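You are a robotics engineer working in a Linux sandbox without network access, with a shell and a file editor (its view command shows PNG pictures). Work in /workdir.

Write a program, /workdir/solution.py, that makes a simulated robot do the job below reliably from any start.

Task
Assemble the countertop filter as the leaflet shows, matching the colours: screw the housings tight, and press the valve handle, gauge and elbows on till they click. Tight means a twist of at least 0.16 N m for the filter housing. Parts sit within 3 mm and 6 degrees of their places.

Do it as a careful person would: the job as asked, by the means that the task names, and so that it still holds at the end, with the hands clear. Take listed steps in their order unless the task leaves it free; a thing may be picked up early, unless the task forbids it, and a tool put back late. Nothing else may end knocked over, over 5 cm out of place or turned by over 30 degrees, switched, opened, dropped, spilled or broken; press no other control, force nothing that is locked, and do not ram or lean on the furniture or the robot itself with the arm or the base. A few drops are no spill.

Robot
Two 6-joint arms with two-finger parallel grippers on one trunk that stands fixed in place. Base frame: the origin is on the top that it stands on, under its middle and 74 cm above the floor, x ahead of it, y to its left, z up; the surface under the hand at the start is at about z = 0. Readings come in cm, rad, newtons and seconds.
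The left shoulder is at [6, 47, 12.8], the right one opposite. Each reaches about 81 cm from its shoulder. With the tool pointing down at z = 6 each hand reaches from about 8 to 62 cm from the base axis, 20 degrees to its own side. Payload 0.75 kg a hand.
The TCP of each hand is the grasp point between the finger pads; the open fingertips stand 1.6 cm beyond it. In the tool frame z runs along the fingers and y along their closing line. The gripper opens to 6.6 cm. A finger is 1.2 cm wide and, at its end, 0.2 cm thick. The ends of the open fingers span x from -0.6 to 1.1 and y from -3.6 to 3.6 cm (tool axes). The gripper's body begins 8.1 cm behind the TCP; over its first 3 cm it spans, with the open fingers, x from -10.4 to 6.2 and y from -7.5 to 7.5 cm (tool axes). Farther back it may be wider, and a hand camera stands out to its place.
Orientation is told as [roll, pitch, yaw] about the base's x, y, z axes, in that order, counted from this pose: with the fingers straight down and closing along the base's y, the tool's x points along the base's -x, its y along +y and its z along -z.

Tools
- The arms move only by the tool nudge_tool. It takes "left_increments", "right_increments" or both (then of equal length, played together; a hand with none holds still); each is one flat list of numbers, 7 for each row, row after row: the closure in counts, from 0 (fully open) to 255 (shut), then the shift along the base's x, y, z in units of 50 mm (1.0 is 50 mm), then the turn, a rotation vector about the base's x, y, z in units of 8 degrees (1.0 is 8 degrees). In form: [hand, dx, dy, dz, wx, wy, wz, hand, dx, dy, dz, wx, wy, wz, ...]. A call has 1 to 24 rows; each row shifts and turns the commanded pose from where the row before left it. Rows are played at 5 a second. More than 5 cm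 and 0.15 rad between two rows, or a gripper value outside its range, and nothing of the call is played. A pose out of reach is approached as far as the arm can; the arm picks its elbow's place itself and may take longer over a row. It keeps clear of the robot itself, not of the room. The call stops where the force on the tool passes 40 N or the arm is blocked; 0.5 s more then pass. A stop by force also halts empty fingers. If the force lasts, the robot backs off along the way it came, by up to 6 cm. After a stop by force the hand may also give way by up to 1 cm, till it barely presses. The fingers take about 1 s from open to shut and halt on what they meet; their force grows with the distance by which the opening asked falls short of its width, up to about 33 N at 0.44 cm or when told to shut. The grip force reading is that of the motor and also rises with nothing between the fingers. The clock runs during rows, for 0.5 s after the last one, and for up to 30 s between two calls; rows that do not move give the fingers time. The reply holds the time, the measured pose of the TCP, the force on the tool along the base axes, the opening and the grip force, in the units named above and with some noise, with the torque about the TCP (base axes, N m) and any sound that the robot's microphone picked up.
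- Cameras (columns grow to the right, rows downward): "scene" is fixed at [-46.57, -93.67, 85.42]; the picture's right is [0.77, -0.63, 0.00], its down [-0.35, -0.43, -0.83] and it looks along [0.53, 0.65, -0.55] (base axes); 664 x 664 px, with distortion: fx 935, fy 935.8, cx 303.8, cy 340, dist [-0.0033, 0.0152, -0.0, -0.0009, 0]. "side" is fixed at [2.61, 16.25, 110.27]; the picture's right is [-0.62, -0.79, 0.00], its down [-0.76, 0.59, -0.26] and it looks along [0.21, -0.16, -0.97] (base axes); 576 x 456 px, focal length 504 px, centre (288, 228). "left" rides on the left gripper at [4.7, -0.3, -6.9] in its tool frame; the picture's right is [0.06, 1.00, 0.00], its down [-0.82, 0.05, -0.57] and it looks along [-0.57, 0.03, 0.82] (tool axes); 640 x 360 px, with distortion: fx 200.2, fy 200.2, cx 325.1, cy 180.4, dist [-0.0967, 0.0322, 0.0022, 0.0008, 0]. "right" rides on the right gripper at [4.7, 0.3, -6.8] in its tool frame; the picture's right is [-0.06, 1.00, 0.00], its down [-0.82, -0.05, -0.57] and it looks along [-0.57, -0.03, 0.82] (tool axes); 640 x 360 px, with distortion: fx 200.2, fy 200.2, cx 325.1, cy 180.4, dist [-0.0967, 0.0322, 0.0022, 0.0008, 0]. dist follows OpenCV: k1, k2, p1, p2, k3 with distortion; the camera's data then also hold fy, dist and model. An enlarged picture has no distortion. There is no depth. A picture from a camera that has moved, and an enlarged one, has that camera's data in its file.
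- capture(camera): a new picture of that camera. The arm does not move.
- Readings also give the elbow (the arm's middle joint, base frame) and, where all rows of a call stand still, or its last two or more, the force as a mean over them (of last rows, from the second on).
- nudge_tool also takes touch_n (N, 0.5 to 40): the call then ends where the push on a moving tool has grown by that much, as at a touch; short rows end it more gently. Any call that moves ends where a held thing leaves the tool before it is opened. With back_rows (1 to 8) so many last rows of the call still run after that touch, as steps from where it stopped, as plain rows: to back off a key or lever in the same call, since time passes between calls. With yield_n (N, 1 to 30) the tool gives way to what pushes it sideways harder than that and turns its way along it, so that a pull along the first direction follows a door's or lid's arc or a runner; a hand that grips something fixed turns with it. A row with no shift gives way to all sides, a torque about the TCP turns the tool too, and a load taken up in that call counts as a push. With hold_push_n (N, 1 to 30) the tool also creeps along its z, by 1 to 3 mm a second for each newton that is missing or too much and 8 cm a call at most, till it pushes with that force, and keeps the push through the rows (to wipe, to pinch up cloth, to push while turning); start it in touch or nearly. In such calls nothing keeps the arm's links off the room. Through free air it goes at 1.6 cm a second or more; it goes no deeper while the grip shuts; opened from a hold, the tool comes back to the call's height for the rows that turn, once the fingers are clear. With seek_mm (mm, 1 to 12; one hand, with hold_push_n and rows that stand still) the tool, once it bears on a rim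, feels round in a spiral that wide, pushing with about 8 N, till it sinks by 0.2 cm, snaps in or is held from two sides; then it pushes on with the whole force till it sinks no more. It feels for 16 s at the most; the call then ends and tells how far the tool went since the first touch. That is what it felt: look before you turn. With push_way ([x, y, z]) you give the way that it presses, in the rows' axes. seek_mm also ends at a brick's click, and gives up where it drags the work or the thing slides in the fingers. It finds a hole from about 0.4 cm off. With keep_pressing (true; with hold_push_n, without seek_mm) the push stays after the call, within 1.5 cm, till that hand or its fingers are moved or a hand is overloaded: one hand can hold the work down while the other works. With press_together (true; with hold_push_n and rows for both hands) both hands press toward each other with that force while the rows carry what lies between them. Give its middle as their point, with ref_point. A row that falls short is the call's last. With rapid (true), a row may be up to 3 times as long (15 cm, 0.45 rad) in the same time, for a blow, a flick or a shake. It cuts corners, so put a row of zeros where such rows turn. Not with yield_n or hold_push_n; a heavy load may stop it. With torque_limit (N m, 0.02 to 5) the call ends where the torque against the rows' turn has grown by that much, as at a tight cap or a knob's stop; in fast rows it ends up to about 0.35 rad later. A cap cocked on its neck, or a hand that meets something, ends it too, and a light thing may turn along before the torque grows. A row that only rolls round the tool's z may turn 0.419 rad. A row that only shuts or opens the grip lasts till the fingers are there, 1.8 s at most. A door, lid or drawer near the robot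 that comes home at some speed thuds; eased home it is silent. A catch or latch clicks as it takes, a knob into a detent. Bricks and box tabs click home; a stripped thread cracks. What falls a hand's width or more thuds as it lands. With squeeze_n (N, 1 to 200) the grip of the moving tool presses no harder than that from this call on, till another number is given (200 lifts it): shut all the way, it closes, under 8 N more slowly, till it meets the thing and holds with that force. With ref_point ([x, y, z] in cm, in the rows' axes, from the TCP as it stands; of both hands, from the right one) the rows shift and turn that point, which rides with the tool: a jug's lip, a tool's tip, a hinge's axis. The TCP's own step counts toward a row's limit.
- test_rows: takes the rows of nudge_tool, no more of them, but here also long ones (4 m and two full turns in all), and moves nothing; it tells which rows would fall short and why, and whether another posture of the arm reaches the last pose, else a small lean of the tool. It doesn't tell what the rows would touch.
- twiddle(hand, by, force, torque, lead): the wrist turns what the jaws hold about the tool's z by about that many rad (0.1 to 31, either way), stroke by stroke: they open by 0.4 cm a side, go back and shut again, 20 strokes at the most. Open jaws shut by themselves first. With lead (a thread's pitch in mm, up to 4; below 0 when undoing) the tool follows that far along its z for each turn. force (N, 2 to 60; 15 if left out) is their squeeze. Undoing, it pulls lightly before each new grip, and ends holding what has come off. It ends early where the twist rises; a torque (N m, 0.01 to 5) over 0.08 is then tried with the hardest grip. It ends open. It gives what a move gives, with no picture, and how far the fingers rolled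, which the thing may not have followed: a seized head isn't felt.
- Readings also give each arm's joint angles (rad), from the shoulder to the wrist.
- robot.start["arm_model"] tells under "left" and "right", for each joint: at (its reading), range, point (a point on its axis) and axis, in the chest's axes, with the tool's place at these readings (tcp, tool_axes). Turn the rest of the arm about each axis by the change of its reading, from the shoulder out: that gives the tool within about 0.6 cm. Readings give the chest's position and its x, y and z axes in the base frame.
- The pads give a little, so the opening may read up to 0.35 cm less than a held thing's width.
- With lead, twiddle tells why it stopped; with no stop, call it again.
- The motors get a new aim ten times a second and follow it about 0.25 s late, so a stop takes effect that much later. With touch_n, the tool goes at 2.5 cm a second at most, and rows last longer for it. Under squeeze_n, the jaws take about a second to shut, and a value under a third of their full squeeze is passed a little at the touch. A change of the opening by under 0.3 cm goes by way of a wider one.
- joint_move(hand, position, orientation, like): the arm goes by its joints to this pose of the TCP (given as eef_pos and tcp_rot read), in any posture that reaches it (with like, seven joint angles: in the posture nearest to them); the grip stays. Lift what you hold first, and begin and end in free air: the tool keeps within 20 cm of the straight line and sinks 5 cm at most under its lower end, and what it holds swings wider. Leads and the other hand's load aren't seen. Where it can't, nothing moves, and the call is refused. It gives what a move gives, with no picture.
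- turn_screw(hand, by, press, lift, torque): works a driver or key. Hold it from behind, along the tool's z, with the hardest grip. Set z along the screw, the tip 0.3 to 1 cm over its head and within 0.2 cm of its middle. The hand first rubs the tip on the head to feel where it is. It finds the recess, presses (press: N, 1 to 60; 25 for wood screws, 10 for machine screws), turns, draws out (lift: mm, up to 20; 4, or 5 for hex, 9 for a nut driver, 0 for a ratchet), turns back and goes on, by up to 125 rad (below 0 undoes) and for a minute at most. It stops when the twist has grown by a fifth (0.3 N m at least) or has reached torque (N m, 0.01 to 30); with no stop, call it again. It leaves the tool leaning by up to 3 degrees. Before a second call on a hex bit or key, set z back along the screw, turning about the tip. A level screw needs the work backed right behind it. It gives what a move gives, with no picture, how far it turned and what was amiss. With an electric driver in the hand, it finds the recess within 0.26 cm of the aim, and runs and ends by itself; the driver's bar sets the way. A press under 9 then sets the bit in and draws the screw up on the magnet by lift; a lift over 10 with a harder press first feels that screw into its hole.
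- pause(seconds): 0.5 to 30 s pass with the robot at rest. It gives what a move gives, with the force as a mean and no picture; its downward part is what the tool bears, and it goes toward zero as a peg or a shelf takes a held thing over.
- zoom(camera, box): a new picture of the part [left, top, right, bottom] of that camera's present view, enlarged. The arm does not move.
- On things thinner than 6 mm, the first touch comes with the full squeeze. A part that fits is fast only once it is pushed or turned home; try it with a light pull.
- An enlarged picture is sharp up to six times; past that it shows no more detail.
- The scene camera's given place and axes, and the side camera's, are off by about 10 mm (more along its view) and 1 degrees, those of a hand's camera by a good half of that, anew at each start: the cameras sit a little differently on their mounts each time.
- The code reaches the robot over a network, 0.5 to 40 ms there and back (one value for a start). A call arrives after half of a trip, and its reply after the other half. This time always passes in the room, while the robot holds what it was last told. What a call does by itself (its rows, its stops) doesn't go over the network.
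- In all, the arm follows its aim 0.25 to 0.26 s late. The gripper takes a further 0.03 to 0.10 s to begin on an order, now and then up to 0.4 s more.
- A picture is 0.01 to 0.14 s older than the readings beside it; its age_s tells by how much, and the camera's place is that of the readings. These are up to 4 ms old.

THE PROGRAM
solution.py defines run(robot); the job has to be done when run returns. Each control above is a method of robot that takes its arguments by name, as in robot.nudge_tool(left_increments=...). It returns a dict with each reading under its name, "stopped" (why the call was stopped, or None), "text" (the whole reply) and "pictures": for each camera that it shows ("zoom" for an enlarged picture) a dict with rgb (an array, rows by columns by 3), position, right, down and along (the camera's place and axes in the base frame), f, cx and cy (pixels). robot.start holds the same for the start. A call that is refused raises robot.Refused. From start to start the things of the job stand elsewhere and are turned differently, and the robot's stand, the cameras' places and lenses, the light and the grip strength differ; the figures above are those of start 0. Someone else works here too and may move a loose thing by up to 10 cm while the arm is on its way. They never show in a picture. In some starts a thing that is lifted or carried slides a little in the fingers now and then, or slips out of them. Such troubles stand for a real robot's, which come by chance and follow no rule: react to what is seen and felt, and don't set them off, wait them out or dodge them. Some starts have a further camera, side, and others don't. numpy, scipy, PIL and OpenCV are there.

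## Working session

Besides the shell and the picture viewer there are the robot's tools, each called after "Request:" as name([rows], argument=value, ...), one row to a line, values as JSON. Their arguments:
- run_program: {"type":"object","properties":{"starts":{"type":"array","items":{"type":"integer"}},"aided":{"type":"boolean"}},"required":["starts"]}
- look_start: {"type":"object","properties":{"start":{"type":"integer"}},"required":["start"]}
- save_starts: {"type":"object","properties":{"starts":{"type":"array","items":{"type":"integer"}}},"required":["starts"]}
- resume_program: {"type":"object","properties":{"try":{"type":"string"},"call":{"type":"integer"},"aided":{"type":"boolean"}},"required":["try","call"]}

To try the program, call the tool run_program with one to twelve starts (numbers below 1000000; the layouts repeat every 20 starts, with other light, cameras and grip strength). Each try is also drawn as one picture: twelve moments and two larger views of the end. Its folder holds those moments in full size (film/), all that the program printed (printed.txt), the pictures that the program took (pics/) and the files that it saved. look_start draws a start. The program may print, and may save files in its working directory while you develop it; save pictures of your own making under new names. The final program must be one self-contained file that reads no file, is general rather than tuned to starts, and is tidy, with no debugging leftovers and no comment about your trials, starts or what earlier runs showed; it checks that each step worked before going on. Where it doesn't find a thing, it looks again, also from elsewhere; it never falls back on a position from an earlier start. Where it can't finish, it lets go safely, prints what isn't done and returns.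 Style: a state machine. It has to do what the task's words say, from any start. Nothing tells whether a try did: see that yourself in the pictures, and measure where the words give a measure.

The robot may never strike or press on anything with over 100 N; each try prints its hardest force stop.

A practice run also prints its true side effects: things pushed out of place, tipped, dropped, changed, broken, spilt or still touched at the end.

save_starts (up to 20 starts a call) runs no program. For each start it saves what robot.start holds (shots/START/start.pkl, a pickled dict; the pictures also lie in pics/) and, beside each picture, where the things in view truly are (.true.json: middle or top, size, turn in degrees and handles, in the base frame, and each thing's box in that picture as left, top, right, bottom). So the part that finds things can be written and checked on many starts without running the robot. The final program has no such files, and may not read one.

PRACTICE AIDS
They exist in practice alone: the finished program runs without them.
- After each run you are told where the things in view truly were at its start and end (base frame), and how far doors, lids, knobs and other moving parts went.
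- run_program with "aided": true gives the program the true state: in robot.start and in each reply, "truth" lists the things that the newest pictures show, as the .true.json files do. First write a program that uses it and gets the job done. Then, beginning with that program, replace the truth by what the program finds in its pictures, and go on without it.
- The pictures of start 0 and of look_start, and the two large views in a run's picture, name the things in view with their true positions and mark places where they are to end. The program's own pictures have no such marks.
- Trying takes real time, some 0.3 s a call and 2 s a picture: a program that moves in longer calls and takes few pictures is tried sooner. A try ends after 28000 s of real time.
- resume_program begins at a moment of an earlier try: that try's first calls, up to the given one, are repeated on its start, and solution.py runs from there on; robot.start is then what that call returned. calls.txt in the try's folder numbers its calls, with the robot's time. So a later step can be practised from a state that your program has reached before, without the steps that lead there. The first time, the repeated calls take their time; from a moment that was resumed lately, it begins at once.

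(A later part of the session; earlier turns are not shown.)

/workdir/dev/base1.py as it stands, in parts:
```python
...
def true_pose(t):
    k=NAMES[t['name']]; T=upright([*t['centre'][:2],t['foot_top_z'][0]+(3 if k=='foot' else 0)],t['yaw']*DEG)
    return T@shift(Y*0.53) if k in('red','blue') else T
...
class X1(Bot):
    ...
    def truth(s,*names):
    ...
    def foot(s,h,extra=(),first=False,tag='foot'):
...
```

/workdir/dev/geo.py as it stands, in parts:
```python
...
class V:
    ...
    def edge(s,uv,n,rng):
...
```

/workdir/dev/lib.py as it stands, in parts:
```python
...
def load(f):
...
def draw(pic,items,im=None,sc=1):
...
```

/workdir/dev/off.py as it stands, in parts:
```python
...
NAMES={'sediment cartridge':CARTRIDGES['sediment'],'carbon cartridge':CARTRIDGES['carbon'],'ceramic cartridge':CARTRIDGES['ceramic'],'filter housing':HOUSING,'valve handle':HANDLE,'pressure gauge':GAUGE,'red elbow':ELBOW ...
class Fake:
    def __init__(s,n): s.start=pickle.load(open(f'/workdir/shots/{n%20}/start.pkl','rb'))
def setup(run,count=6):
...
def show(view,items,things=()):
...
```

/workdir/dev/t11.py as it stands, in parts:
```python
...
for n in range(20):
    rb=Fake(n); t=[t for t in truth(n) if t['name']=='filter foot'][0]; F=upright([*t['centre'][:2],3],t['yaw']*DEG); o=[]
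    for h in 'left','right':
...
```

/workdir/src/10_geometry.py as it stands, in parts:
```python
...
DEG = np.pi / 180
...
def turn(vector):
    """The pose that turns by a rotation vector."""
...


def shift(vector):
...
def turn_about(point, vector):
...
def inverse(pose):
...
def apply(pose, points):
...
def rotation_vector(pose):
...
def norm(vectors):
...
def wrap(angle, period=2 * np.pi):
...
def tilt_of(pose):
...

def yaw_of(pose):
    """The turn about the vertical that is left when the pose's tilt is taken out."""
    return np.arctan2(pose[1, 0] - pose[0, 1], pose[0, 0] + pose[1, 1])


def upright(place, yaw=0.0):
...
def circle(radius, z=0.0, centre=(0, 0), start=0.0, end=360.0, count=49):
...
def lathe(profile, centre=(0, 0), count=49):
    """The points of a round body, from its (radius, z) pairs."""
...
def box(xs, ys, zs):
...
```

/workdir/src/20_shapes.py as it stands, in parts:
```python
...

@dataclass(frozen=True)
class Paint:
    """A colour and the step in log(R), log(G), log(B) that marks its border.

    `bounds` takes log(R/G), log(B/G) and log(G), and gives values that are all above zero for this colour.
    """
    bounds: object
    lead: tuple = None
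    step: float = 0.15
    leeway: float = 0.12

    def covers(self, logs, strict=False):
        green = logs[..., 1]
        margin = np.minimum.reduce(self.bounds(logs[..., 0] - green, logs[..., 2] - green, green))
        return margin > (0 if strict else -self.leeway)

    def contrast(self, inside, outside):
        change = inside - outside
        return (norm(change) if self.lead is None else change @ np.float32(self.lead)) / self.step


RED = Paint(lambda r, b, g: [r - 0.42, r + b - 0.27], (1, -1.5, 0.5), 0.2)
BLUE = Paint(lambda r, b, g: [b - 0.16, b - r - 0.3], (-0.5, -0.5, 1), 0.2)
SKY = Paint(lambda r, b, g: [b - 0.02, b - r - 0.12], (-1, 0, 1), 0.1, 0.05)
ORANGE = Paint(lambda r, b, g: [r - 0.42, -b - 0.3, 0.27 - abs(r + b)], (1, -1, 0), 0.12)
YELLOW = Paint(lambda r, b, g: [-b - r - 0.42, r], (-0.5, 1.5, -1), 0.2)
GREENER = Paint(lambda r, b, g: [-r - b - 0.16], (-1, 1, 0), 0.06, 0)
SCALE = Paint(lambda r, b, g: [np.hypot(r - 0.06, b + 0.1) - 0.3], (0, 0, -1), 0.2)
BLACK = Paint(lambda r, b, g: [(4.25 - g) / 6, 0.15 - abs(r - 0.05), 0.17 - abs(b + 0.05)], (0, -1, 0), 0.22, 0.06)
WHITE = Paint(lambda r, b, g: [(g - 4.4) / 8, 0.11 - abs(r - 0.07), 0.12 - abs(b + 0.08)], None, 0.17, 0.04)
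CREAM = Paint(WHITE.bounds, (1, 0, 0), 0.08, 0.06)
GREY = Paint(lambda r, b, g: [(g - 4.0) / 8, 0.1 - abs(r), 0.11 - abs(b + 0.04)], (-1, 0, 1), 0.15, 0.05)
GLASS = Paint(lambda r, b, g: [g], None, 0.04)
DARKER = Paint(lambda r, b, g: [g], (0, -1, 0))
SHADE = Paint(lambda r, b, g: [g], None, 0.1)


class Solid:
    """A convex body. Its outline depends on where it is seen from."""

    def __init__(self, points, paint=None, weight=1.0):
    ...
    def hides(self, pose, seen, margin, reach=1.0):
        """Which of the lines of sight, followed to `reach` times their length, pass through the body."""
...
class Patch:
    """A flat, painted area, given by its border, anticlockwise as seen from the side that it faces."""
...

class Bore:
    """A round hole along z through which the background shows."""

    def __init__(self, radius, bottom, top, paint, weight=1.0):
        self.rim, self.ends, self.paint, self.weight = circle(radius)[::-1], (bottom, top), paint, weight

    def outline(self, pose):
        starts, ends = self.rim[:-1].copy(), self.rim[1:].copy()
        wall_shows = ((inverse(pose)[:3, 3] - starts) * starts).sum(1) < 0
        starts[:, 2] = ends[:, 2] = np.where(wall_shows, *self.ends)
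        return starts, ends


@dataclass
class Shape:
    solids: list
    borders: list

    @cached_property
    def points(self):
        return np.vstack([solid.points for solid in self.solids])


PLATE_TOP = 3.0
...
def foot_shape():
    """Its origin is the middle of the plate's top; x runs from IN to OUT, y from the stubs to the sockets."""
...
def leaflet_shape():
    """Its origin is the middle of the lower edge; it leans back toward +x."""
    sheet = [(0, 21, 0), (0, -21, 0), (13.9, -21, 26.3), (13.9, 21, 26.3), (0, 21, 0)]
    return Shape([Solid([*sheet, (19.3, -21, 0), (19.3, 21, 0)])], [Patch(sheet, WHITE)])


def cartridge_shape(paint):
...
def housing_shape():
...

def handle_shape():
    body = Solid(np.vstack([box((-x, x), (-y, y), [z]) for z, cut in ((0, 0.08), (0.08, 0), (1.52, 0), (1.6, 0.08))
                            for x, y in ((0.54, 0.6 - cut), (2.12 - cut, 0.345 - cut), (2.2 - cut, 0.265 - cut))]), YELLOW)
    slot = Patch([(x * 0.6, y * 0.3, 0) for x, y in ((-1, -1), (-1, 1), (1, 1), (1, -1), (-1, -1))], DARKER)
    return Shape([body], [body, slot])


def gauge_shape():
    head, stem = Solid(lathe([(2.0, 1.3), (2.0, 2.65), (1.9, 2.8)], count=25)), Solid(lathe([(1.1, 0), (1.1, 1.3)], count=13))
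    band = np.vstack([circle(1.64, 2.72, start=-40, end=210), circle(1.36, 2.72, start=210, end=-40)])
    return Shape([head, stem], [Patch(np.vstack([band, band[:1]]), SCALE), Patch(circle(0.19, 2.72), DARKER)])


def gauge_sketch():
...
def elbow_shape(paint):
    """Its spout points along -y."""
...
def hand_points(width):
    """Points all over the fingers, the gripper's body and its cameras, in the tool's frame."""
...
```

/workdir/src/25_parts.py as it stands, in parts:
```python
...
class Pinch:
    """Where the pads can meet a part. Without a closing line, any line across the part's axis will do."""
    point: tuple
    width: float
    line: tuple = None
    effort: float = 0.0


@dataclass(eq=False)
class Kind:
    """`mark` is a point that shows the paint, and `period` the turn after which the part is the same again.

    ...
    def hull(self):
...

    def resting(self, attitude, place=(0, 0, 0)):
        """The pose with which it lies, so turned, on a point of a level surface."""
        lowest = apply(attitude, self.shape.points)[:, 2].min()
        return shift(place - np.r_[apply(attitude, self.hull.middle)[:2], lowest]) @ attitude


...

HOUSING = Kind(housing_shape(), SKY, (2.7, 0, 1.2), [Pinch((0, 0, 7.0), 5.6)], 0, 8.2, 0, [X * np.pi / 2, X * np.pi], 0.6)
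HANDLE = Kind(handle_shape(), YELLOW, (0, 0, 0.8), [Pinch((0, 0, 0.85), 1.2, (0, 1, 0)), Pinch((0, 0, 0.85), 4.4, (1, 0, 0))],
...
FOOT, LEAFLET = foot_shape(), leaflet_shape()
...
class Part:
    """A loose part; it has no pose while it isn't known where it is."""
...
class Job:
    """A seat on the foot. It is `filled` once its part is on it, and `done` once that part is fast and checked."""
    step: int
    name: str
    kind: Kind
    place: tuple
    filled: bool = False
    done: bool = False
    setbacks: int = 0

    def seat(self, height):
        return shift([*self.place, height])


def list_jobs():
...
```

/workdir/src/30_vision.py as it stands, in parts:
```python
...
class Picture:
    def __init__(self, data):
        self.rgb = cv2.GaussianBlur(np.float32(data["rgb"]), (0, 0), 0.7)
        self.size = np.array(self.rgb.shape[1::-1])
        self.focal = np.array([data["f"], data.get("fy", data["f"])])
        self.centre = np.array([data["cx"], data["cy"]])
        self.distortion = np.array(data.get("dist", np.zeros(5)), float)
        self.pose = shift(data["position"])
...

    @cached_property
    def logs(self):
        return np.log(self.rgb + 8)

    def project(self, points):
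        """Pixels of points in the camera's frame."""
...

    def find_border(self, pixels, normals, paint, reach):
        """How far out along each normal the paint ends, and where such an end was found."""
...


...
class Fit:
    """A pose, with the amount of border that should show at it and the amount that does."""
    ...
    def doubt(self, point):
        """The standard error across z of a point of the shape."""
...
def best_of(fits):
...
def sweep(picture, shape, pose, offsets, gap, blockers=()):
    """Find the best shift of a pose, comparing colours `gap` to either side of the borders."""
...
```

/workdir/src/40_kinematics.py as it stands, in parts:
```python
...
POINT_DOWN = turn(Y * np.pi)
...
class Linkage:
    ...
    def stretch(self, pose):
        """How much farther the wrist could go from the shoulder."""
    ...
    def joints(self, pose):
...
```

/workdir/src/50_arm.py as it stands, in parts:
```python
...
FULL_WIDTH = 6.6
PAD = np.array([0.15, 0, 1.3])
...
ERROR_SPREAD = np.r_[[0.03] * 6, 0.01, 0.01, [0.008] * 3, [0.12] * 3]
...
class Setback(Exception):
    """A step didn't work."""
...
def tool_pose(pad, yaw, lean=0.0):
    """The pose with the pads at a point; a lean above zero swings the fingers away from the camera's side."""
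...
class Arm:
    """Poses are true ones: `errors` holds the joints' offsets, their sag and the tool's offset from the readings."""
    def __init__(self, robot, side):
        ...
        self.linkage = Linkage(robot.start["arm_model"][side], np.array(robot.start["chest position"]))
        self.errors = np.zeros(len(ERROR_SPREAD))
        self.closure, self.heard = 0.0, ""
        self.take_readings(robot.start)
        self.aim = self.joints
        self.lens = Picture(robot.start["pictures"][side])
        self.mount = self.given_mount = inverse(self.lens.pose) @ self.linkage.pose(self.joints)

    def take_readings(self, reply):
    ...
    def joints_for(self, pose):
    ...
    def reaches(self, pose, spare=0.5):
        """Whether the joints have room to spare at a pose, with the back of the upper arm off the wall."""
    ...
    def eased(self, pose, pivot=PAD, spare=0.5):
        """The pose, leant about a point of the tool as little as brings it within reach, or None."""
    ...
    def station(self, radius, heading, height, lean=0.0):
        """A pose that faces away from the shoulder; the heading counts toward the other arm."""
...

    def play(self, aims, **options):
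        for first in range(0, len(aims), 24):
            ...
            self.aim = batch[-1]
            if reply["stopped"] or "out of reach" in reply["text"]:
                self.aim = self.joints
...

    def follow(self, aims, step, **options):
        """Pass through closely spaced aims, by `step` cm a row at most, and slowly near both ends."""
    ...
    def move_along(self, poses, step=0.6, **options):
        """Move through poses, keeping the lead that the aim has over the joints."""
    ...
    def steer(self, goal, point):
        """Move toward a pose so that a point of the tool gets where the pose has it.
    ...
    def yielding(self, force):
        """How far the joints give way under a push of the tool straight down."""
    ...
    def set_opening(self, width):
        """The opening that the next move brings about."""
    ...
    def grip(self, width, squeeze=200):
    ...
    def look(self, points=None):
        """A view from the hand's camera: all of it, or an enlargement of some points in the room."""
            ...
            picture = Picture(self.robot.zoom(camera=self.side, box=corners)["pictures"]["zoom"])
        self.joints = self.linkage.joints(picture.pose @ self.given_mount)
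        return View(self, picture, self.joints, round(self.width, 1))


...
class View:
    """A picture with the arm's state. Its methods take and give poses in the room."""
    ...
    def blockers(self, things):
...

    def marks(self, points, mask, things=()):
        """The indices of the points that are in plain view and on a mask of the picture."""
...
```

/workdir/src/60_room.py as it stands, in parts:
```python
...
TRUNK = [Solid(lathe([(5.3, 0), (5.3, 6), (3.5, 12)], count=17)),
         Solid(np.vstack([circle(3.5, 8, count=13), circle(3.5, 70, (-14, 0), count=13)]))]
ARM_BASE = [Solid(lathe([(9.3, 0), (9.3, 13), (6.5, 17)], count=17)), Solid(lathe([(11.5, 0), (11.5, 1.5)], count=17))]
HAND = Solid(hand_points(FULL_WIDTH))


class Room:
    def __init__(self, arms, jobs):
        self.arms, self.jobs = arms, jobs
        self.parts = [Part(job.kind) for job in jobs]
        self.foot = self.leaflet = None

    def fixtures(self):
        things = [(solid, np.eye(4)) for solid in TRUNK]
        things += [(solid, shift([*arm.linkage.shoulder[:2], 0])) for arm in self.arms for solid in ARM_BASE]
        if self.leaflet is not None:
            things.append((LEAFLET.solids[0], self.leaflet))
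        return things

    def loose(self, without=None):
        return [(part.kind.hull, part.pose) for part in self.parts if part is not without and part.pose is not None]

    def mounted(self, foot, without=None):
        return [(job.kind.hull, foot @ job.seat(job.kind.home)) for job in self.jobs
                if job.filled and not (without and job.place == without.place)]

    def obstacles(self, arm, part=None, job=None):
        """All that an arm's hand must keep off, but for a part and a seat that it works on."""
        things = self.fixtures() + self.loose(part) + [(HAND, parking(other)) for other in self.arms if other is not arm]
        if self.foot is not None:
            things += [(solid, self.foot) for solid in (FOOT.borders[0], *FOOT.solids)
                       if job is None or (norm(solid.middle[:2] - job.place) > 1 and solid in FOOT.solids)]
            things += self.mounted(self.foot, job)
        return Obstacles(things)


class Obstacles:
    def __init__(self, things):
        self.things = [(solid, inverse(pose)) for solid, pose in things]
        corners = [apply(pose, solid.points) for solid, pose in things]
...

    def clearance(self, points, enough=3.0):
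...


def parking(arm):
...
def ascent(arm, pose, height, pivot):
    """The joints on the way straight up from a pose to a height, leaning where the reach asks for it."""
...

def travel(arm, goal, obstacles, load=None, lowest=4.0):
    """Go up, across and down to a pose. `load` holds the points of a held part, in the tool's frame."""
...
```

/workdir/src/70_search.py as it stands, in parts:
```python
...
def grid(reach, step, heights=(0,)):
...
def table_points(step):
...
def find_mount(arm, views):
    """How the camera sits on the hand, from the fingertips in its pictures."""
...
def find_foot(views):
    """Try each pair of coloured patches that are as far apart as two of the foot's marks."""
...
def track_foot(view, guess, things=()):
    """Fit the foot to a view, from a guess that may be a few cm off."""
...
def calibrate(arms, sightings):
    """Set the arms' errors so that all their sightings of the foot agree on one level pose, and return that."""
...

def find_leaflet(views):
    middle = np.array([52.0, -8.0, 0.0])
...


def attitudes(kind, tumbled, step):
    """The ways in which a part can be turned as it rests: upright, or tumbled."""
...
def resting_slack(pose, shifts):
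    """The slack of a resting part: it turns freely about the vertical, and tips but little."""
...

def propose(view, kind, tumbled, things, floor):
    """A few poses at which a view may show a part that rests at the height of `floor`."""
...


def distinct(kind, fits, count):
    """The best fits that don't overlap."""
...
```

```bash
cd /workdir && python3 - <<'E'
s=open('src/20_shapes.py').read()
s=s.replace('''ORANGE = Paint(''','''PALE_SKY = Paint(SKY.bounds, (-0.6, 0, 1), 0.06, 0.13)
ORANGE = Paint(''',1)
s=s.replace('''class Bore:''','''def band(inner, outer, z, start=0, end=360):
    """The border of a piece of a flat ring."""
    points = np.vstack([circle(outer, z, start=start, end=end), circle(inner, z, start=end, end=start)])
    return np.vstack([points, points[:1]])


class Bore:''',1)
s=s.replace('''    band = np.vstack([circle(1.64, 2.72, start=-40, end=210), circle(1.36, 2.72, start=210, end=-40)])
    return Shape([head, stem], [Patch(np.vstack([band, band[:1]]), SCALE), Patch(circle(0.19, 2.72), DARKER)])''','''    return Shape([head, stem], [Patch(band(1.36, 1.64, 2.72, -40, 210), SCALE), Patch(circle(0.19, 2.72), DARKER)])''')
s=s.replace('''def handle_shape():''','''def housing_sketch():
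    return Shape([], [Patch(band(2.44, 2.96, 1.6), PALE_SKY), Solid(lathe([(2.8, 0), (2.8, 9.3)]), GLASS, 0.2)])


def handle_shape():''')
s=s.replace('tips)\n\n\n\n@lru','tips)\n\n\n@lru')
open('src/20_shapes.py','w').write(s)
s=open('src/25_parts.py').read()
s=s.replace("[X * np.pi / 2, X * np.pi], 0.6)","[X * np.pi / 2, X * np.pi], 0.6,\n               housing_sketch())")
open('src/25_parts.py','w').write(s)
s=open('src/30_vision.py').read()
s=s.replace('''        self.rgb = cv2.GaussianBlur(np.float32(data["rgb"]), (0, 0), 0.7)
''','''        self.rgb = cv2.GaussianBlur(np.float32(data["rgb"]), (0, 0), 0.7)
        self.logs = np.log(self.rgb + 8)
''').replace('''    @cached_property
    def logs(self):
        return np.log(self.rgb + 8)
''','''    def remove_cast(self, cast):
        self.logs -= np.float32(cast)
        self.rgb = np.exp(self.logs) - 8
''')
s=s.replace('''    def find_border(''','''    def values(self, image, points):
        """What an image of this picture's size holds where points of the camera's frame show."""
        columns, rows = np.clip(np.rint(self.project(points)), 0, self.size - 1).astype(int).T
        return image[rows, columns]

    def find_border(''')
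open('src/30_vision.py','w').write(s)
s=open('src/50_arm.py').read()
s=s.replace('''        self.errors = np.zeros(len(ERROR_SPREAD))
''','''        self.errors, self.cast = np.zeros(len(ERROR_SPREAD)), np.zeros(3)
''').replace('''        self.joints = self.linkage.joints(picture.pose @ self.given_mount)
''','''        picture.remove_cast(self.cast)
        self.joints = self.linkage.joints(picture.pose @ self.given_mount)
''')
a=s.index('    def marks(')
s=s[:a]+'''    def values(self, image, points):
        return self.picture.values(image, apply(inverse(self.camera), points))

    def shows(self, points, things=()):
        """Which of the points are in plain view."""
        seen = apply(inverse(self.camera), points)
        plain = self.picture.shows(self.picture.project(seen)) & (seen[:, 2] > 3)
        for solid, place in self.blockers(things):
            plain[plain] = ~solid.hides(place, seen[plain], 0.1)
        return plain

    def overlooks(self, points):
        """Whether the camera looks down on points steeply enough."""
        camera = self.camera[:3, 3]
        return norm(points[..., :2] - camera[:2]) < 1.1 * camera[2] + 4
'''
open('src/50_arm.py','w').write(s)
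s=open('src/70_search.py').read()
s=s.replace('''def find_leaflet(''','''def find_cast(sightings):
    """How the colour of the foot's plate differs in some views from the one that the paints are meant for."""
    spots, logs = box(np.arange(-14, 15), (-6, -2.6, -1, 6.3), [0]), []
    for view, fit in sightings:
        points = apply(fit.pose, spots)
        logs += list(view.values(view.picture.logs, points[view.shows(points)]))
    return np.median([each - each[1] for each in logs], 0) - [0.02, 0, -0.07]


def find_leaflet(''')
a=s.index('def propose(')
s=s[:a]+'''def distinct(kind, fits, count, apart=0.8):
    """The best fits that don't overlap."""
    chosen = []
    while fits and len(chosen) < count:
        chosen.append(best_of(fits))
        taken = apply(chosen[-1].pose, kind.hull.middle)
        fits = [fit for fit in fits if norm(apply(fit.pose, kind.hull.middle) - taken) > apart * kind.hull.radius]
    return chosen


def propose(view, kind, tumbled, places, things):
    """A few poses at which a view may show a part that rests on one of some closely spaced places."""
    places, rough = places[view.overlooks(places)], []
    mask = cv2.dilate(np.uint8(kind.paint.covers(view.picture.logs, strict=True)), np.ones((3, 3))) > 0
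    for attitude in attitudes(kind, tumbled, (15 if kind.height > 4 else 60 if kind.sketch else 30) * DEG):
        rest = kind.resting(attitude)
        mark = apply(rest, kind.mark)
        marked = places[view.values(mask, places + mark)]
        marked = marked[view.shows(marked + mark, things)]
        tiles = (marked // 10) @ [100, 1, 0]
        for tile in np.unique(tiles):
            middle = marked[tiles == tile].mean(0)
            rough.append(view.sweep(kind.from_afar(rest), shift(middle) @ rest, marked[tiles == tile] - middle, 0.2, things))
    return distinct(kind, [fit for fit in rough if fit.share > 0.3], 4, 0.4)


def pooled(pose, fits):
    """One verdict on a pose from its fits in several views; a view in which it may be hidden counts less."""
    weights = [0.1 + fit.share for fit in fits]
    return Fit(pose, np.dot(weights, [fit.shown for fit in fits]), np.dot(weights, [fit.expected for fit in fits]))


def find_parts(views, kind, tumbled, places, things, count):
    """Where the views show parts of a kind, the surest first."""
    rough, fine = [], []
    for proposal in (fit.pose for view in views for fit in propose(view, kind, tumbled, places, things)):
        rough.append(pooled(proposal, [view.sweep(kind.from_afar(proposal), proposal, grid(0.4, 0.2), 0.2, things)
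                                       for view in views if view.overlooks(proposal[:3, 3])]))
    for proposal in (fit.pose for fit in distinct(kind, rough, count + 2, 0.4)):
        shape, near = kind.from_afar(proposal), [view for view in views if view.overlooks(proposal[:3, 3])]
        pose = best_of(view.fit(shape, proposal, things, reach=0.4, slack=resting_slack(proposal, 0.6)) for view in near).pose
        fine.append(pooled(pose, [view.fit(shape, pose, things, reach=0.3, slack=[0.02] * 3 + [0.25] * 3) for view in near]))
    return distinct(kind, fine, count)
'''
open('src/70_search.py','w').write(s)
s=open('src/25_parts.py').read()
s=s.replace('''    def resting(self''','''    def from_afar(self, pose):
        return self.sketch if self.sketch and stands(pose) else self.shape

    def resting(self''').replace("HOUSING = Kind(housing_shape(), SKY, (2.7, 0, 1.2)","HOUSING = Kind(housing_shape(), PALE_SKY, (0, 2.7, 1.4)")
open('src/25_parts.py','w').write(s)
s=open('src/10_geometry.py').read()
s=s.replace('''def yaw_of(''','''def stands(pose):
    return tilt_of(pose) < 30 * DEG


def yaw_of(''')
open('src/10_geometry.py','w').write(s)
s=open('src/20_shapes.py').read()
s=s.replace("PALE_SKY = Paint(SKY.bounds, (-0.6, 0, 1), 0.06, 0.13)","PALE_SKY = Paint(lambda r, b, g: [b, b - r - 0.05], (-0.6, 0, 1), 0.06, 0.08)")
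open('src/20_shapes.py','w').write(s)
E
cd dev; cat >> off.py <<'E'
def prep(run):
    f=f'/tmp/prep_{run}.pkl'; n,arms,views=setup(run); room=Room(arms,list_jobs())
    if os.path.exists(f): room.foot,room.leaflet,arms[0].errors,arms[1].errors,arms[0].cast,arms[1].cast=pickle.load(open(f,'rb'))
    else:
        F=find_foot(views); S=[(v,track_foot(v,F)) for v in views]; S=[s for s in S if s[1].share>0.55 and s[1].shown>80]
        room.foot=calibrate(arms,S); room.leaflet=find_leaflet(views)
        for a in arms: a.cast=find_cast([s for s in S if s[0].arm is a])
        pickle.dump((room.foot,room.leaflet,arms[0].errors,arms[1].errors,arms[0].cast,arms[1].cast),open(f,'wb'))
    for v in views: v.picture.remove_cast(v.arm.cast)
    return n,room,views,room.fixtures()+[(FOOT.borders[0],room.foot)]+[(s,room.foot) for s in FOOT.solids]
def crop(v,shape,pose,things,size=200,r=None,pts=None):
    c=inverse(v.camera); uv=v.picture.project(apply(c@pose,shape.points if pts is None else pts)); m=(uv.min(0)+uv.max(0))/2; h=max(np.ptp(uv,axis=0).max()/2+5,12)
    im=draw(v.picture,[(shape,c@pose,v.blockers(things))],sc=3); return cv2.resize(cv2.getRectSubPix(im,(int(6*h),int(6*h)),tuple(map(float,3*m))),(size,size),interpolation=cv2.INTER_AREA)
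E
rm /tmp/prep_*; cat > t9.py <<'E'
from off import *
for run in sys.argv[1:]:
    n,room,views,things=prep(run); TT=truth(n%20); print(run)
    for name in ['ceramic cartridge','blue elbow','red elbow','valve handle','carbon cartridge','filter housing','sediment cartridge','pressure gauge']:
        kind=NAMES[name]; c0=3 if kind is HOUSING else 1
        t0=time.time(); R=find_parts(views,kind,False,table_points(0.3)+Z*0.2,things,c0+1); o=[]; things=things+[(kind.hull,f.pose) for f in R[:c0]]
        for f in R:
            c=apply(f.pose,kind.hull.middle); t=min((t for t in TT if t['name']==name),key=lambda t:norm(c-t['centre'])); d=c-t['centre']
            o.append(f"{f.share:.2f}/{f.shown:.0f} "+(f"{d.round(1)}"+(f" {wrap(yaw_of(f.pose)-t['yaw']*DEG,kind.period)/DEG:.0f}" if kind.period else '') if norm(d)<1.5 else f"FALSE{c[:2].round()}"))
        print('  ',name[:8],f'{time.time()-t0:.1f}s',' | '.join(o))
E
timeout 550 python3 -u t9.py 016_start{0,1,2,3}
```

```text
016_start0
   ceramic  1.9s 0.89/370 [ 0.  -0.3 -0.1] | 0.22/26 FALSE[23. -7.]
   blue elb 2.0s 0.84/126 [ 0.1 -0.   0.1] -7
   red elbo 1.3s 0.82/73 [-0.1 -0.3  0.1] -2 | 0.20/6 FALSE[48. 40.]
   valve ha 1.1s 0.93/210 [-0.3  0.   0.1] -0
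   carbon c 3.1s 0.94/574 [ 0.1 -0.1 -0. ] | 0.41/70 FALSE[37. -7.]
   filter h 1.1s 0.79/244 [-0.4 -0.3 -0.3] | 0.64/201 [-0.4 -0.   0.1] | 0.54/290 [-0.2 -0.2  0.1] | 0.14/5 FALSE[ 47. -62.]
   sediment 4.7s 0.85/555 [ 0.1  0.  -0.1] | 0.45/104 FALSE[29. -6.]
   pressure 5.3s 0.61/53 [-0.2 -0.1  0.2] -27 | 0.24/2 FALSE[ 15. -50.]
016_start1
   ceramic  2.4s 0.91/538 [0.8 0.  0. ] | 0.28/24 FALSE[ 37. -22.]
   blue elb 1.6s 0.92/120 [ 1.1  0.2 -0. ] 1
   red elbo 1.5s 0.91/74 [1.  0.1 0.1] -1
   valve ha 0.9s 0.88/153 [0.6 0.2 0.1] -1
   carbon c 3.0s 0.94/237 [1.1 0.1 0.2] | 0.49/81 FALSE[35.  2.]
   filter h 0.6s 0.88/397 [ 0.6 -0.3 -0.3] | 0.86/294 [ 0.5 -0.1 -0.3] | 0.67/215 [0.6 0.2 0.1]
   sediment 5.6s 0.52/153 FALSE[50. -1.] | 0.44/108 FALSE[50.  4.]
   pressure 4.8s 0.40/38 [ 1.1 -0.2 -0.1] 19 | 0.17/3 FALSE[ 40. -41.]
016_start2
   ceramic  2.2s 0.93/471 [0.3 0.2 0. ] | 0.27/33 FALSE[25. -1.]
   blue elb 1.3s 0.76/54 [ 0.1 -0.   0.1] -2 | 0.27/6 FALSE[19. 30.]
   red elbo 1.1s 0.91/61 [-0.   0.1  0.1] 2
   valve ha 0.7s 0.92/143 [ 0.5 -0.1 -0.1] 1 | 0.24/13 FALSE[ 44. -41.]
   carbon c 2.7s 0.92/272 [0.2 0.2 0. ] | 0.33/35 FALSE[30. -0.]
   filter h 1.0s 0.81/511 [ 0.4  0.  -0. ] | 0.89/406 [ 0.5 -0.3 -0.7] | 0.62/291 [0.3 0.2 0.1] | 0.19/8 FALSE[ 48. -61.]
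   sediment 4.1s 0.90/287 [0.  0.2 0.3] | 0.56/77 FALSE[ 56. -25.]
   pressure 5.3s 0.74/192 [0.3 0.5 0.2] 9 | 0.19/4 FALSE[ 35. -37.]
016_start3
   ceramic  1.7s 0.90/233 [-0.1 -0.1  0.2] | 0.20/18 FALSE[ 40. -16.]
   blue elb 1.7s 0.95/149 [ 0.3 -0.1 -0.3] 3
   red elbo 1.7s 0.95/150 [-0.   0.1 -0.2] -1
   valve ha 0.5s 0.91/70 [-0.3 -0.1  0.2] -1
   carbon c 3.6s 0.92/549 [-0.1  0.1  0.1] | 0.41/84 FALSE[38. -7.]
   filter h 0.8s 0.81/326 [-0.1 -0.5 -0.5] | 0.85/297 [-0.4 -0.1 -0.3] | 0.61/235 [-0.3  0.  -0.1] | 0.16/6 FALSE[ 47. -61.]
   sediment 4.6s 0.87/335 [-0.  -0.1  0.1] | 0.51/126 FALSE[53. -0.]
   pressure 5.1s 0.65/69 [-0.3 -0.2  0.2] 25 | 0.29/3 FALSE[ 15. -49.]
```

```bash
cd /workdir && python3 - <<'E'
s=open('src/20_shapes.py').read()
s=s.replace('''class Shape:
    solids: list
    borders: list
''','''class Shape:
    solids: list
    borders: list
''')
s=s.replace("return Shape([Solid([*sheet, (19.3, -21, 0), (19.3, 21, 0)])], [Patch(sheet, WHITE)])","return Shape([Solid([*sheet, (19.3, -21, 0), (19.3, 21, 0)])], [Patch(sheet, WHITE)])")
open('src/20_shapes.py','w').write(s)

s=open('src/25_parts.py').read()
a=s.index('@dataclass(eq=False)\nclass Kind'); b=s.index('@dataclass(eq=False)\nclass Part')
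s=s[:a]+'''@dataclass(frozen=True)
class Gate:
    """A height over the plate at which a part's underside must be within `play` of its seat's axis."""
    height: float
    play: float = 0.06


@dataclass(eq=False)
class Kind:
    """`mark` is a point that shows the paint, and `period` the turn after which the part is the same again.

    `home` is the height of its underside over the plate when it sits, and `tumbles` are the turns that lead
    to the other ways in which it can lie. A `sketch` stands in for borders too fine to be seen from afar.
    """
    shape: Shape
    paint: Paint
    mark: tuple
    pinches: list
    period: float
    gates: list
    home: float
    tumbles: list
    clear_share: float = 0.75
    sketch: Shape = None

    @cached_property
    def hull(self):
        return Solid(self.shape.points)

    @cached_property
    def screens(self):
        """The bodies that hide what is behind it."""
        return [solid for solid in self.shape.solids if solid.paint is not GLASS] or self.shape.borders[:1]

    def from_afar(self, pose):
        return self.sketch if self.sketch and stands(pose) else self.shape

    def top(self, pose):
        return apply(pose, self.shape.points)[:, 2].max()

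    def bottom(self, pose):
        return apply(pose, self.shape.points)[:, 2].min()

    def resting(self, attitude, place=(0, 0, 0)):
        """The pose with which it lies, so turned, on a point of a level surface."""
        return shift(place - np.r_[apply(attitude, self.hull.middle)[:2], self.bottom(attitude)]) @ attitude


def cartridge(paint):
    return Kind(cartridge_shape(paint), paint, mark=(0, 0, 5.0), pinches=[Pinch((0, 0, 6.1), 3.5)], period=0,
                gates=[Gate(2.4, 0.08)], home=0, tumbles=[X * np.pi / 2])


def elbow(paint):
    return Kind(elbow_shape(paint), paint, mark=(0, 0, 2.0), period=2 * np.pi,
                pinches=[Pinch((0, 0, 1.6), 1.7, (1, 0, 0)), Pinch((0, -0.68, 2.05), 3.05, (0, 1, 0), 1.0)],
                gates=[Gate(1.8)], home=0.5, tumbles=[Y * np.pi / 2, -Y * np.pi / 2])


HOUSING = Kind(housing_shape(), PALE_SKY, mark=(0, 2.7, 1.4), pinches=[Pinch((0, 0, 7.0), 5.6)], period=0,
               gates=[Gate(8.2, 0.3), Gate(1.2)], home=0, tumbles=[X * np.pi / 2, X * np.pi],
               clear_share=0.6, sketch=housing_sketch())
HANDLE = Kind(handle_shape(), YELLOW, mark=(0, 0, 0.8), period=np.pi,
              pinches=[Pinch((0, 0, 0.85), 1.2, (0, 1, 0)), Pinch((0, 0, 0.85), 4.4, (1, 0, 0), 0.3)],
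              gates=[Gate(1.5)], home=0.5, tumbles=[X * np.pi / 2, X * np.pi])
GAUGE = Kind(gauge_shape(), WHITE, mark=(0, 0, 2.7), pinches=[Pinch((0, 0, 1.9), 4.0)], period=2 * np.pi,
             gates=[Gate(1.7)], home=0.5, tumbles=[], sketch=gauge_sketch())
CARTRIDGES = {"sediment": cartridge(WHITE), "carbon": cartridge(BLACK), "ceramic": cartridge(ORANGE)}
ELBOWS = {"red": elbow(RED), "blue": elbow(BLUE)}
PLAINEST_FIRST = [CARTRIDGES["ceramic"], *ELBOWS.values(), HANDLE, CARTRIDGES["carbon"], HOUSING, CARTRIDGES["sediment"], GAUGE]
FOOT, LEAFLET = foot_shape(), leaflet_shape()
PLATE = FOOT.borders[0]
THREAD_LENGTH, THREAD_PITCH = 0.9, 0.3


'''+s[b:]
s=s.replace('''    line: tuple = None
    effort: float = 0.0
''','''    line: tuple = None
    effort: float = 0.0

    @property
    def opening(self):
        return min(self.width + 2, FULL_WIDTH)
''')
open('src/25_parts.py','w').write(s)

s=open('src/60_room.py').read()
a=s.index('class Room'); b=s.index('class Obstacles')
s=s[:a]+'''class Room:
    def __init__(self, arms, jobs):
        self.arms, self.jobs = arms, jobs
        self.parts = [Part(job.kind) for job in jobs]
        self.foot = self.leaflet = None
        self.spots = []

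    def fixtures(self):
        things = [(solid, np.eye(4)) for solid in TRUNK]
        things += [(solid, shift([*arm.linkage.shoulder[:2], 0])) for arm in self.arms for solid in ARM_BASE]
        return things + ([] if self.leaflet is None else [(LEAFLET_BODY, self.leaflet)])

    def frame(self):
        return [] if self.foot is None else [(solid, self.foot) for solid in (PLATE, *FOOT.solids)]

    def placed(self, without=None):
        """The kinds and poses of the parts that lie about or are on the foot."""
        return ([(part.kind, part.pose) for part in self.parts if part is not without and part.pose is not None]
                + [(job.kind, self.foot @ job.seat(job.kind.home)) for job in self.jobs if job.done])

    def screens(self, without=None):
        return self.fixtures() + [(solid, pose) for kind, pose in self.placed(without) for solid in kind.screens]

    def obstacles(self, arm, part=None, at=None):
        """All that an arm's hand must keep off, but for a part and for what bears that part at a pose."""
        things = self.frame() + [(kind.hull, pose) for kind, pose in self.placed(part)]
        if at is not None and part.kind.bottom(at) > PLATE_TOP - 1:
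            things = [(solid, pose) for solid, pose in things
                      if solid is not PLATE and norm((apply(pose, solid.middle) - at[:3, 3])[:2]) > 1.2]
        return Obstacles(things + self.fixtures() + [(HAND, parking(other)) for other in self.arms if other is not arm])


'''+s[b:]
s=s.replace("HAND = Solid(hand_points(FULL_WIDTH))\n","HAND = Solid(hand_points(FULL_WIDTH))\nLEAFLET_BODY = Solid(LEAFLET.points, WHITE)\n")
s=s.replace('''def travel(''','''def lift(arm, height):
    """Raise the tool straight up to a height; a push that the arm was bearing takes a second go."""
    for _ in range(3):
        way = ascent(arm, arm.pose, height, PAD)
        if way is None or arm.pose[2, 3] > height - 1.2:
            return
        arm.follow(way + (arm.aim - arm.joints), 2.0)


def travel(''')
open('src/60_room.py','w').write(s)

s=open('src/25_parts.py').read()
s=s.replace('''    """A seat on the foot. It is `filled` once its part is on it, and `done` once that part is fast and checked."""''','''    """A seat on the foot; it is done once its part is on it, fast and checked."""''').replace("    filled: bool = False\n","")
open('src/25_parts.py','w').write(s)

s=open('src/50_arm.py').read()
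s=s.replace('''    def play(self''','''    def reset(self, pose):
        """Go to a pose by the joints, after which the aim is known exactly."""
        aim = self.joints_for(pose)
        pose, like = self.linkage.pose(aim), np.insert(aim * self.linkage.signs, 2, 0)
        angles = Rotation.from_matrix((pose @ inverse(POINT_DOWN))[:3, :3]).as_euler("xyz")
        self.take_readings(self.robot.joint_move(hand=self.side, position=pose[:3, 3].tolist(),
                                                 orientation=angles.tolist(), like=like.tolist()))
        self.aim = aim

    def play(self''')
open('src/50_arm.py','w').write(s)

s=open('src/70_search.py').read()
s=s.replace("(15 if kind.height > 4 else 60 if kind.sketch else 30) * DEG","(15 if kind.hull.radius > 4 else 60 if kind.sketch else 30) * DEG")
s=s.replace('''    rough, fine = [], []
''','''    for solid, pose in things:
        places = places[solid.gap(apply(inverse(pose), places + Z)) > 0.5]
    rough, fine = [], []
''')
s+='''

def refit(view, kind, guess, things, slack):
    """Fit a part close by. While its borders don't show clearly, try again from guesses scattered about the best."""
    best, random = view.fit(kind.shape, guess, things, reach=0.25, slack=slack), np.random.default_rng(0)
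    for _ in range(12):
        if best.share > kind.clear_share:
            break
        change = turn_about(kind.pinches[0].point, random.normal(0, 0.04, 3)) @ shift(random.normal(0, 0.25, 3))
        best = best_of([best, view.fit(kind.shape, best.pose @ change, things, guess, reach=0.35, slack=slack)])
    return best


def locate(view, kind, guess, things, reach, turned=False):
    """Fit a resting part that is within `reach` of a guess, and maybe turned any way."""
    middle, period = apply(guess, kind.hull.middle), (kind.period if stands(guess) else 2 * np.pi)
    rough = [view.sweep(kind.shape, turn_about(middle, Z * yaw) @ guess, grid(reach, 0.15, (-0.5, 0, 0.5)), 0.12, things)
             for yaw in np.arange(0, turned * period + 1e-6, 15 * DEG)]
    rough = sorted(rough, key=lambda fit: -fit.merit)[:3]
    return best_of(refit(view, kind, fit.pose, things, resting_slack(fit.pose, 2.0)) for fit in rough)


def find_spots(views, things):
    """Places on the table about which no view shows an edge."""
    spots, around = table_points(2.0), grid(3.6, 0.3)
    around, scores = around[norm(around) < 3.7], np.zeros((2, len(spots)))
    for view in views:
        edges = norm(cv2.morphologyEx(view.picture.logs, cv2.MORPH_GRADIENT, np.ones((3, 3)))) > 0.25
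        near = view.overlooks(spots)
        points = (spots[near, None] + around).reshape(-1, 3)
        plain = view.shows(points, things).reshape(-1, len(around)).all(1)
        scores[:, near] += plain, plain & (view.values(edges, points).reshape(-1, len(around)).mean(1) < 0.01)
    return spots[scores[1] > 0.6 * scores[0]]
'''
open('src/70_search.py','w').write(s)
E
cat > src/80_plan.py <<'E'


# ---------------------------------------------------------------------------
# Choosing arms and grips
# ---------------------------------------------------------------------------

LEANS = np.array([0, 5, -5, 10, -10, 17, -17, 24, -24, 31, -31, 38, -38, 45, -45, 52, -52]) * DEG
YAW_STEP = 15 * DEG
RELAY_EFFORT = 5.0


@dataclass(frozen=True, eq=False)
class Hold:
    """An arm's grip on a part, with the tool's pose in the part's frame."""
    arm: Arm
    pinch: Pinch
    tool: np.ndarray


@dataclass
class Stop:
    """A part's pose with a hold on it, and how awkward that is."""
    effort: float
    hold: Hold
    pose: np.ndarray


@dataclass
class Leg:
    """One carry of a part, to its seat or to a spot from which it is taken anew."""
    effort: float
    start: Stop = None
    end: Stop = None
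    to_seat: bool = False


def easiest(options):
    return min(options, key=lambda option: option.effort, default=Leg(np.inf))


def list_holds(arms, kind):
    return [Hold(arm, pinch, tool_pose(pinch.point, yaw, lean))
            for arm, pinch, lean in itertools.product(arms, kind.pinches, LEANS)
            for yaw in np.arange(0, (kind.period or YAW_STEP) - 1e-6, YAW_STEP)
            if pinch.line is None or abs(turn(Z * yaw)[:3, 1] @ pinch.line) > 0.999]


def effort_of(hold, pose, rise, obstacles):
    """How awkward it is to bring the hand down by `rise` to its hold on a part; infinite where it can't be done."""
    arm, tool = hold.arm, pose @ hold.tool
    raised = shift(Z * rise) @ tool
    if abs(tool[2, 1]) > 0.35 or tool[2, 2] > -0.55 or not (arm.reaches(raised, 0.8) and arm.reaches(tool, 0.8)):
        return np.inf
    hand = hand_points(hold.pinch.opening)
    points, floor = apply(tool, hand), PLATE_TOP * (pose[2, 3] > PLATE_TOP - 0.1)
    gap = min(obstacles.clearance(points), points[hand[:, 2] < -2, 2].min() - floor)
    if gap < 0.35:
        return np.inf
    spin = abs(arm.joints_for(tool)[5])
    return (hold.pinch.effort + (np.arccos(-tool[2, 2] * 0.99999) / (20 * DEG)) ** 2 + 10 * abs(tool[2, 1]) + max(2 - gap, 0) ** 2
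            + 0.15 * max(4 - arm.linkage.stretch(raised), 0) ** 2 + 0.05 * spin + 3 * max(spin - 2.6, 0))


def stops_at(kind, pose, rise, holds, obstacles):
    """For each hold that will do at a pose, its easiest stop among the turns that leave the part the same."""
    likes = [pose @ turn(Z * yaw) for yaw in np.arange(0, 2 * np.pi - 1e-6, kind.period or YAW_STEP)]
    stops = [easiest(Stop(effort_of(hold, like, rise, obstacles[hold.arm]), hold, like) for like in likes) for hold in holds]
    return {stop.hold: stop for stop in sorted(stops, key=lambda stop: stop.effort) if stop.effort < np.inf}


def join(starts, ends, to_seat):
    return easiest(Leg(stop.effort + ends[hold].effort, stop, ends[hold], to_seat) for hold, stop in starts.items() if hold in ends)


def handiest_spots(room, part, arms, count=5):
    obstacles = room.obstacles(arms[0], part)

    def drawback(spot):
        spans = np.array([norm((spot - arm.linkage.shoulder)[:2]) for arm in arms])
        return (np.square(np.maximum(abs(spans - 38) - 8, 0)).sum() / 50 + 0.01 * norm(spot - part.pose[:3, 3])
                + 0.1 * (8 - gaps[tuple(spot)]) ** 2)

    gaps = {tuple(spot): obstacles.clearance(spot[None] + 2 * Z, 8.0) for spot in room.spots}
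    chosen = []
    for spot in sorted(room.spots, key=drawback):
        if gaps[tuple(spot)] > 4.2 and len(chosen) < count and all(norm(spot - other) > 3.5 for other in chosen):
            chosen.append(spot)
    return chosen


def plan_leg(room, job, part):
    """The first leg of the easiest way to bring a part to a seat."""
    kind, seat = job.kind, room.foot @ job.seat(job.kind.home)
    holds, on_table = list_holds(room.arms, kind), {arm: room.obstacles(arm, part) for arm in room.arms}
    picks, seats = (stops_at(kind, pose, rise, holds, {arm: room.obstacles(arm, part, pose) for arm in room.arms})
                    for pose, rise in ((part.pose, 3.0), (seat, kind.gates[0].height - kind.home + 1.5)))
    best = join(picks, seats, True)
    for giver, taker in itertools.product(room.arms, repeat=2):
        first, second = ([hold for hold in stops if hold.arm is arm][:12] for stops, arm in ((picks, giver), (seats, taker)))
        for spot in handiest_spots(room, part, (giver, taker)) if first and second else ():
            for attitude in attitudes(kind, False, 2 * YAW_STEP):
                if best.effort > picks[first[0]].effort + seats[second[0]].effort + RELAY_EFFORT + 0.5:
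                    pose = kind.resting(attitude, spot)
                    leg = join(picks, stops_at(kind, pose, 3.0, first, on_table), False)
                    rest = join(stops_at(kind, pose, 3.0, second, on_table), seats, True)
                    best = easiest([best, replace(leg, effort=leg.effort + rest.effort + RELAY_EFFORT)])
    if best.effort == np.inf and tilt_of(part.pose) > 120 * DEG:
        best = easiest(join(picks, stops_at(kind, kind.resting(turn(Z * yaw) @ turn(kind.tumbles[0]), spot), 3.0, picks, on_table), False)
                       for arm in room.arms for spot in handiest_spots(room, part, [arm], 2)
                       for yaw in np.arange(0, 2 * np.pi, 3 * YAW_STEP))
    return best


@dataclass
class Stroke:
    """A hold on a housing, and the yaws between which the hand can turn it."""
    effort: float
    hold: Hold
    start: float
    end: float


def plan_stroke(room, part, near):
    """The longest stroke, with little lean and, where it matters little, by the arm that is `near`."""
    strokes, yaws = [], np.arange(0, 4 * np.pi, YAW_STEP)
    for hold in list_holds(room.arms, HOUSING):
        lean, obstacles = np.pi - tilt_of(hold.tool), room.obstacles(hold.arm, part, part.pose)
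        if lean > 25 * DEG:
            continue
        free = [effort_of(hold, upright(part.pose[:3, 3], yaw), 1.5, obstacles) < 5 for yaw in yaws]
        for is_free, run in itertools.groupby(zip(free, yaws), key=lambda pair: pair[0]):
            run = [yaw for _, yaw in run]
            if is_free and len(run) > 2:
                strokes.append(Stroke(19 / (run[-1] - run[0]) + lean / (3 * DEG) + (hold.arm is not near), hold, run[-1], run[0]))
    if not strokes:
        raise Setback("no hand can turn the housing")
    return easiest(strokes)
E
cat > src/90_machine.py <<'E'


# ---------------------------------------------------------------------------
# The state machine
# ---------------------------------------------------------------------------

STATIONS = [(26, 15, 28, -15), (41, 10, 28, 0), (41, 45, 28, 0), (41, 76, 28, 0), (26, 62, 28, -15)]
MOST_SETBACKS, MOST_PLANS = 8, 14
SCREW_SQUEEZE, STOP_TORQUE, TIGHT_TORQUE = 20, 0.25, 0.3


class State(Enum):
    SURVEY = auto()
    CHOOSE = auto()
    SEARCH = auto()
    PLAN = auto()
    APPROACH = auto()
    GRASP = auto()
    SET_DOWN = auto()
    INSERT = auto()
    PRESS = auto()
    RELEASE = auto()
    SCREW = auto()
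    CHECK = auto()
    RECOVER = auto()
    FINISH = auto()
    END = auto()


class Assembly:
    """Each state is the method of its name, and returns the next state. A setback leads to RECOVER."""

    def __init__(self, robot):
        self.robot = robot
        self.room = Room([Arm(robot, side) for side in ("left", "right")], list_jobs())
        self.arm, self.job = self.room.arms[0], self.room.jobs[0]
        self.part = self.leg = None
        self.held = None  # the part's pose in the tool's frame
        self.foot = None  # the foot's pose as the working hand saw it last
        self.fast = False  # whether the part has clicked or is screwed tight
        self.plans = 0

    def run(self):
        state = State.SURVEY
        while state is not State.END:
            try:
                state = getattr(self, state.name.lower())()
            except (Setback, self.robot.Refused) as setback:
                print(f"{self.job.name}, {state.name.lower()}: {setback}")
                self.job.setbacks += 1
                state = State.RECOVER if self.job.setbacks <= MOST_SETBACKS else State.FINISH

    # Moves and looks that the states share

    def use(self, arm):
        if arm is not self.arm:
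            self.park()
        self.arm = arm

    def park(self):
        self.go(parking(self.arm))

    def go(self, tool):
        self.arm.set_opening(FULL_WIDTH)
        travel(self.arm, self.reachable(tool, PAD), self.room.obstacles(self.arm))

    def reachable(self, tool, pivot):
        tool = self.arm.eased(tool, pivot, 0.3)
        if tool is None:
            raise Setback("the place is out of reach")
        return tool

    def carry(self, pose):
        tool = self.reachable(pose @ inverse(self.held), self.held[:3, 3])
        travel(self.arm, tool, self.room.obstacles(self.arm, self.part), apply(self.held, self.job.kind.shape.points[::3]))

    def steer_hand(self, tool):
        self.arm.steer(self.reachable(tool, PAD), PAD)

    def steer_part(self, pose):
        self.arm.steer(self.reachable(pose @ inverse(self.held), self.held[:3, 3]), self.held[:3, 3])

    def let_go(self, opening):
        self.arm.grip(opening)
        self.held = None
        lift(self.arm, self.job.kind.top(self.part.pose) + 4.5)

    def see_part(self, reach, turned=False):
        """Look at the part that rests under the hand."""
        kind = self.job.kind
        fit = locate(self.arm.look(), kind, self.part.pose, self.room.screens(self.part) + self.room.frame(), reach, turned)
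        if fit.share < 0.65 * kind.clear_share:
            raise Setback("the part isn't where it was")
        self.part.pose = fit.pose

    def see_held(self, view):
        kind = self.job.kind
        if not self.grips(self.leg.start.hold):
            raise Setback("the part isn't between the fingers")
        things = [(solid, self.foot) for solid in FOOT.solids]
        fit = refit(view, kind, self.arm.pose @ self.held, things, [0.05] * 3 + [0.3] * 3)
        if fit.share < 0.5 * kind.clear_share:
            raise Setback("the part doesn't show in the hand")
        self.part.pose, self.held = fit.pose, inverse(self.arm.pose) @ fit.pose

    def see_foot(self, view, afresh=False):
        things = self.room.screens(self.part) + [(solid, self.part.pose) for solid in self.job.kind.screens]
        fit = track_foot(view, self.room.foot, things) if afresh else view.fit(FOOT, self.foot, things)
        if fit.share < 0.45 or fit.shown < 60:
            raise Setback("the foot isn't where it was")
        self.foot, self.room.foot = fit.pose, upright([*fit.pose[:2, 3], PLATE_TOP], yaw_of(fit.pose))

    def sight(self, afresh=False):
        """Where the held part's underside is, counted from the plate at its seat."""
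        view = self.arm.look()
        self.see_held(view)
        self.see_foot(view, afresh)
        return (inverse(self.foot @ self.job.seat(0)) @ self.part.pose)[:3, 3]

    def seat(self, height):
        """The part's pose over its seat, in the turn that the leg ends with."""
        spin = yaw_of(inverse(self.foot) @ self.leg.end.pose)
        return self.foot @ self.job.seat(height) @ turn(Z * (spin - wrap(spin, self.job.kind.period or YAW_STEP)))

    def grips(self, hold):
        return -0.7 < self.arm.width - hold.pinch.width < 0.45

    def clicked(self):
        return "snap" in self.arm.heard or "click" in self.arm.heard

    def tour(self, arm, stations):
        self.use(arm)
        views = []
        for radius, heading, height, lean in stations:
            travel(arm, arm.station(radius, heading * DEG, height, lean * DEG), self.room.obstacles(arm), lowest=18)
            views.append(arm.look())
        return views

    # The states

    def survey(self):
        room, views = self.room, []
        for arm in room.arms:
            views.append(arm.look())
            arm.reset(shift(Z * 4) @ arm.pose)
            travel(arm, parking(arm), room.obstacles(arm), lowest=18)
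        for arm in room.arms:
            views += self.tour(arm, STATIONS)
            arm.mount = find_mount(arm, [view for view in views if view.arm is arm])
        guess = find_foot(views)
        if guess is None:
            raise Setback("the foot doesn't show")
        sightings = [(view, track_foot(view, guess)) for view in views]
        sightings = [(view, fit) for view, fit in sightings if fit.share > 0.55 and fit.shown > 80]
        room.foot = self.foot = calibrate(room.arms, sightings)
        for arm in room.arms:
            arm.cast = find_cast([(view, fit) for view, fit in sightings if view.arm is arm])
        for view in views:
            view.picture.remove_cast(view.arm.cast)
        room.leaflet = find_leaflet(views)
        for kind in PLAINEST_FIRST:
            parts = [part for part in room.parts if part.kind is kind]
            for part, fit in zip(parts, find_parts(views, kind, False, table_points(0.3) + Z * 0.2, room.screens() + room.frame(), len(parts))):
                if fit.share > 0.35:
                    part.pose = fit.pose
        room.spots = find_spots(views, room.screens() + room.frame())
        return State.CHOOSE

    def choose(self):
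        """The leaflet's next step; within a step the far seats go first, while nothing stands in front of them."""
        def order(job):
            place = (self.room.foot @ job.seat(0))[:3, 3]
            return job.step, -min(norm(place - arm.linkage.shoulder) for arm in self.room.arms)

        jobs = [job for job in self.room.jobs if not job.done]
        if not jobs:
            return State.FINISH
        self.job, self.part, self.fast, self.plans = min(jobs, key=order), None, False, 0
        return State.PLAN

    def search(self):
        return State.FINISH

    def plan(self):
        parts = [part for part in self.room.parts if part.kind is self.job.kind]
        self.plans += 1
        if self.plans > MOST_PLANS:
            return State.FINISH
        if any(part.pose is None for part in parts):
            return State.SEARCH
        self.leg, self.part = min(((plan_leg(self.room, self.job, part), part) for part in parts), key=lambda pair: pair[0].effort)
        if self.leg.effort == np.inf:
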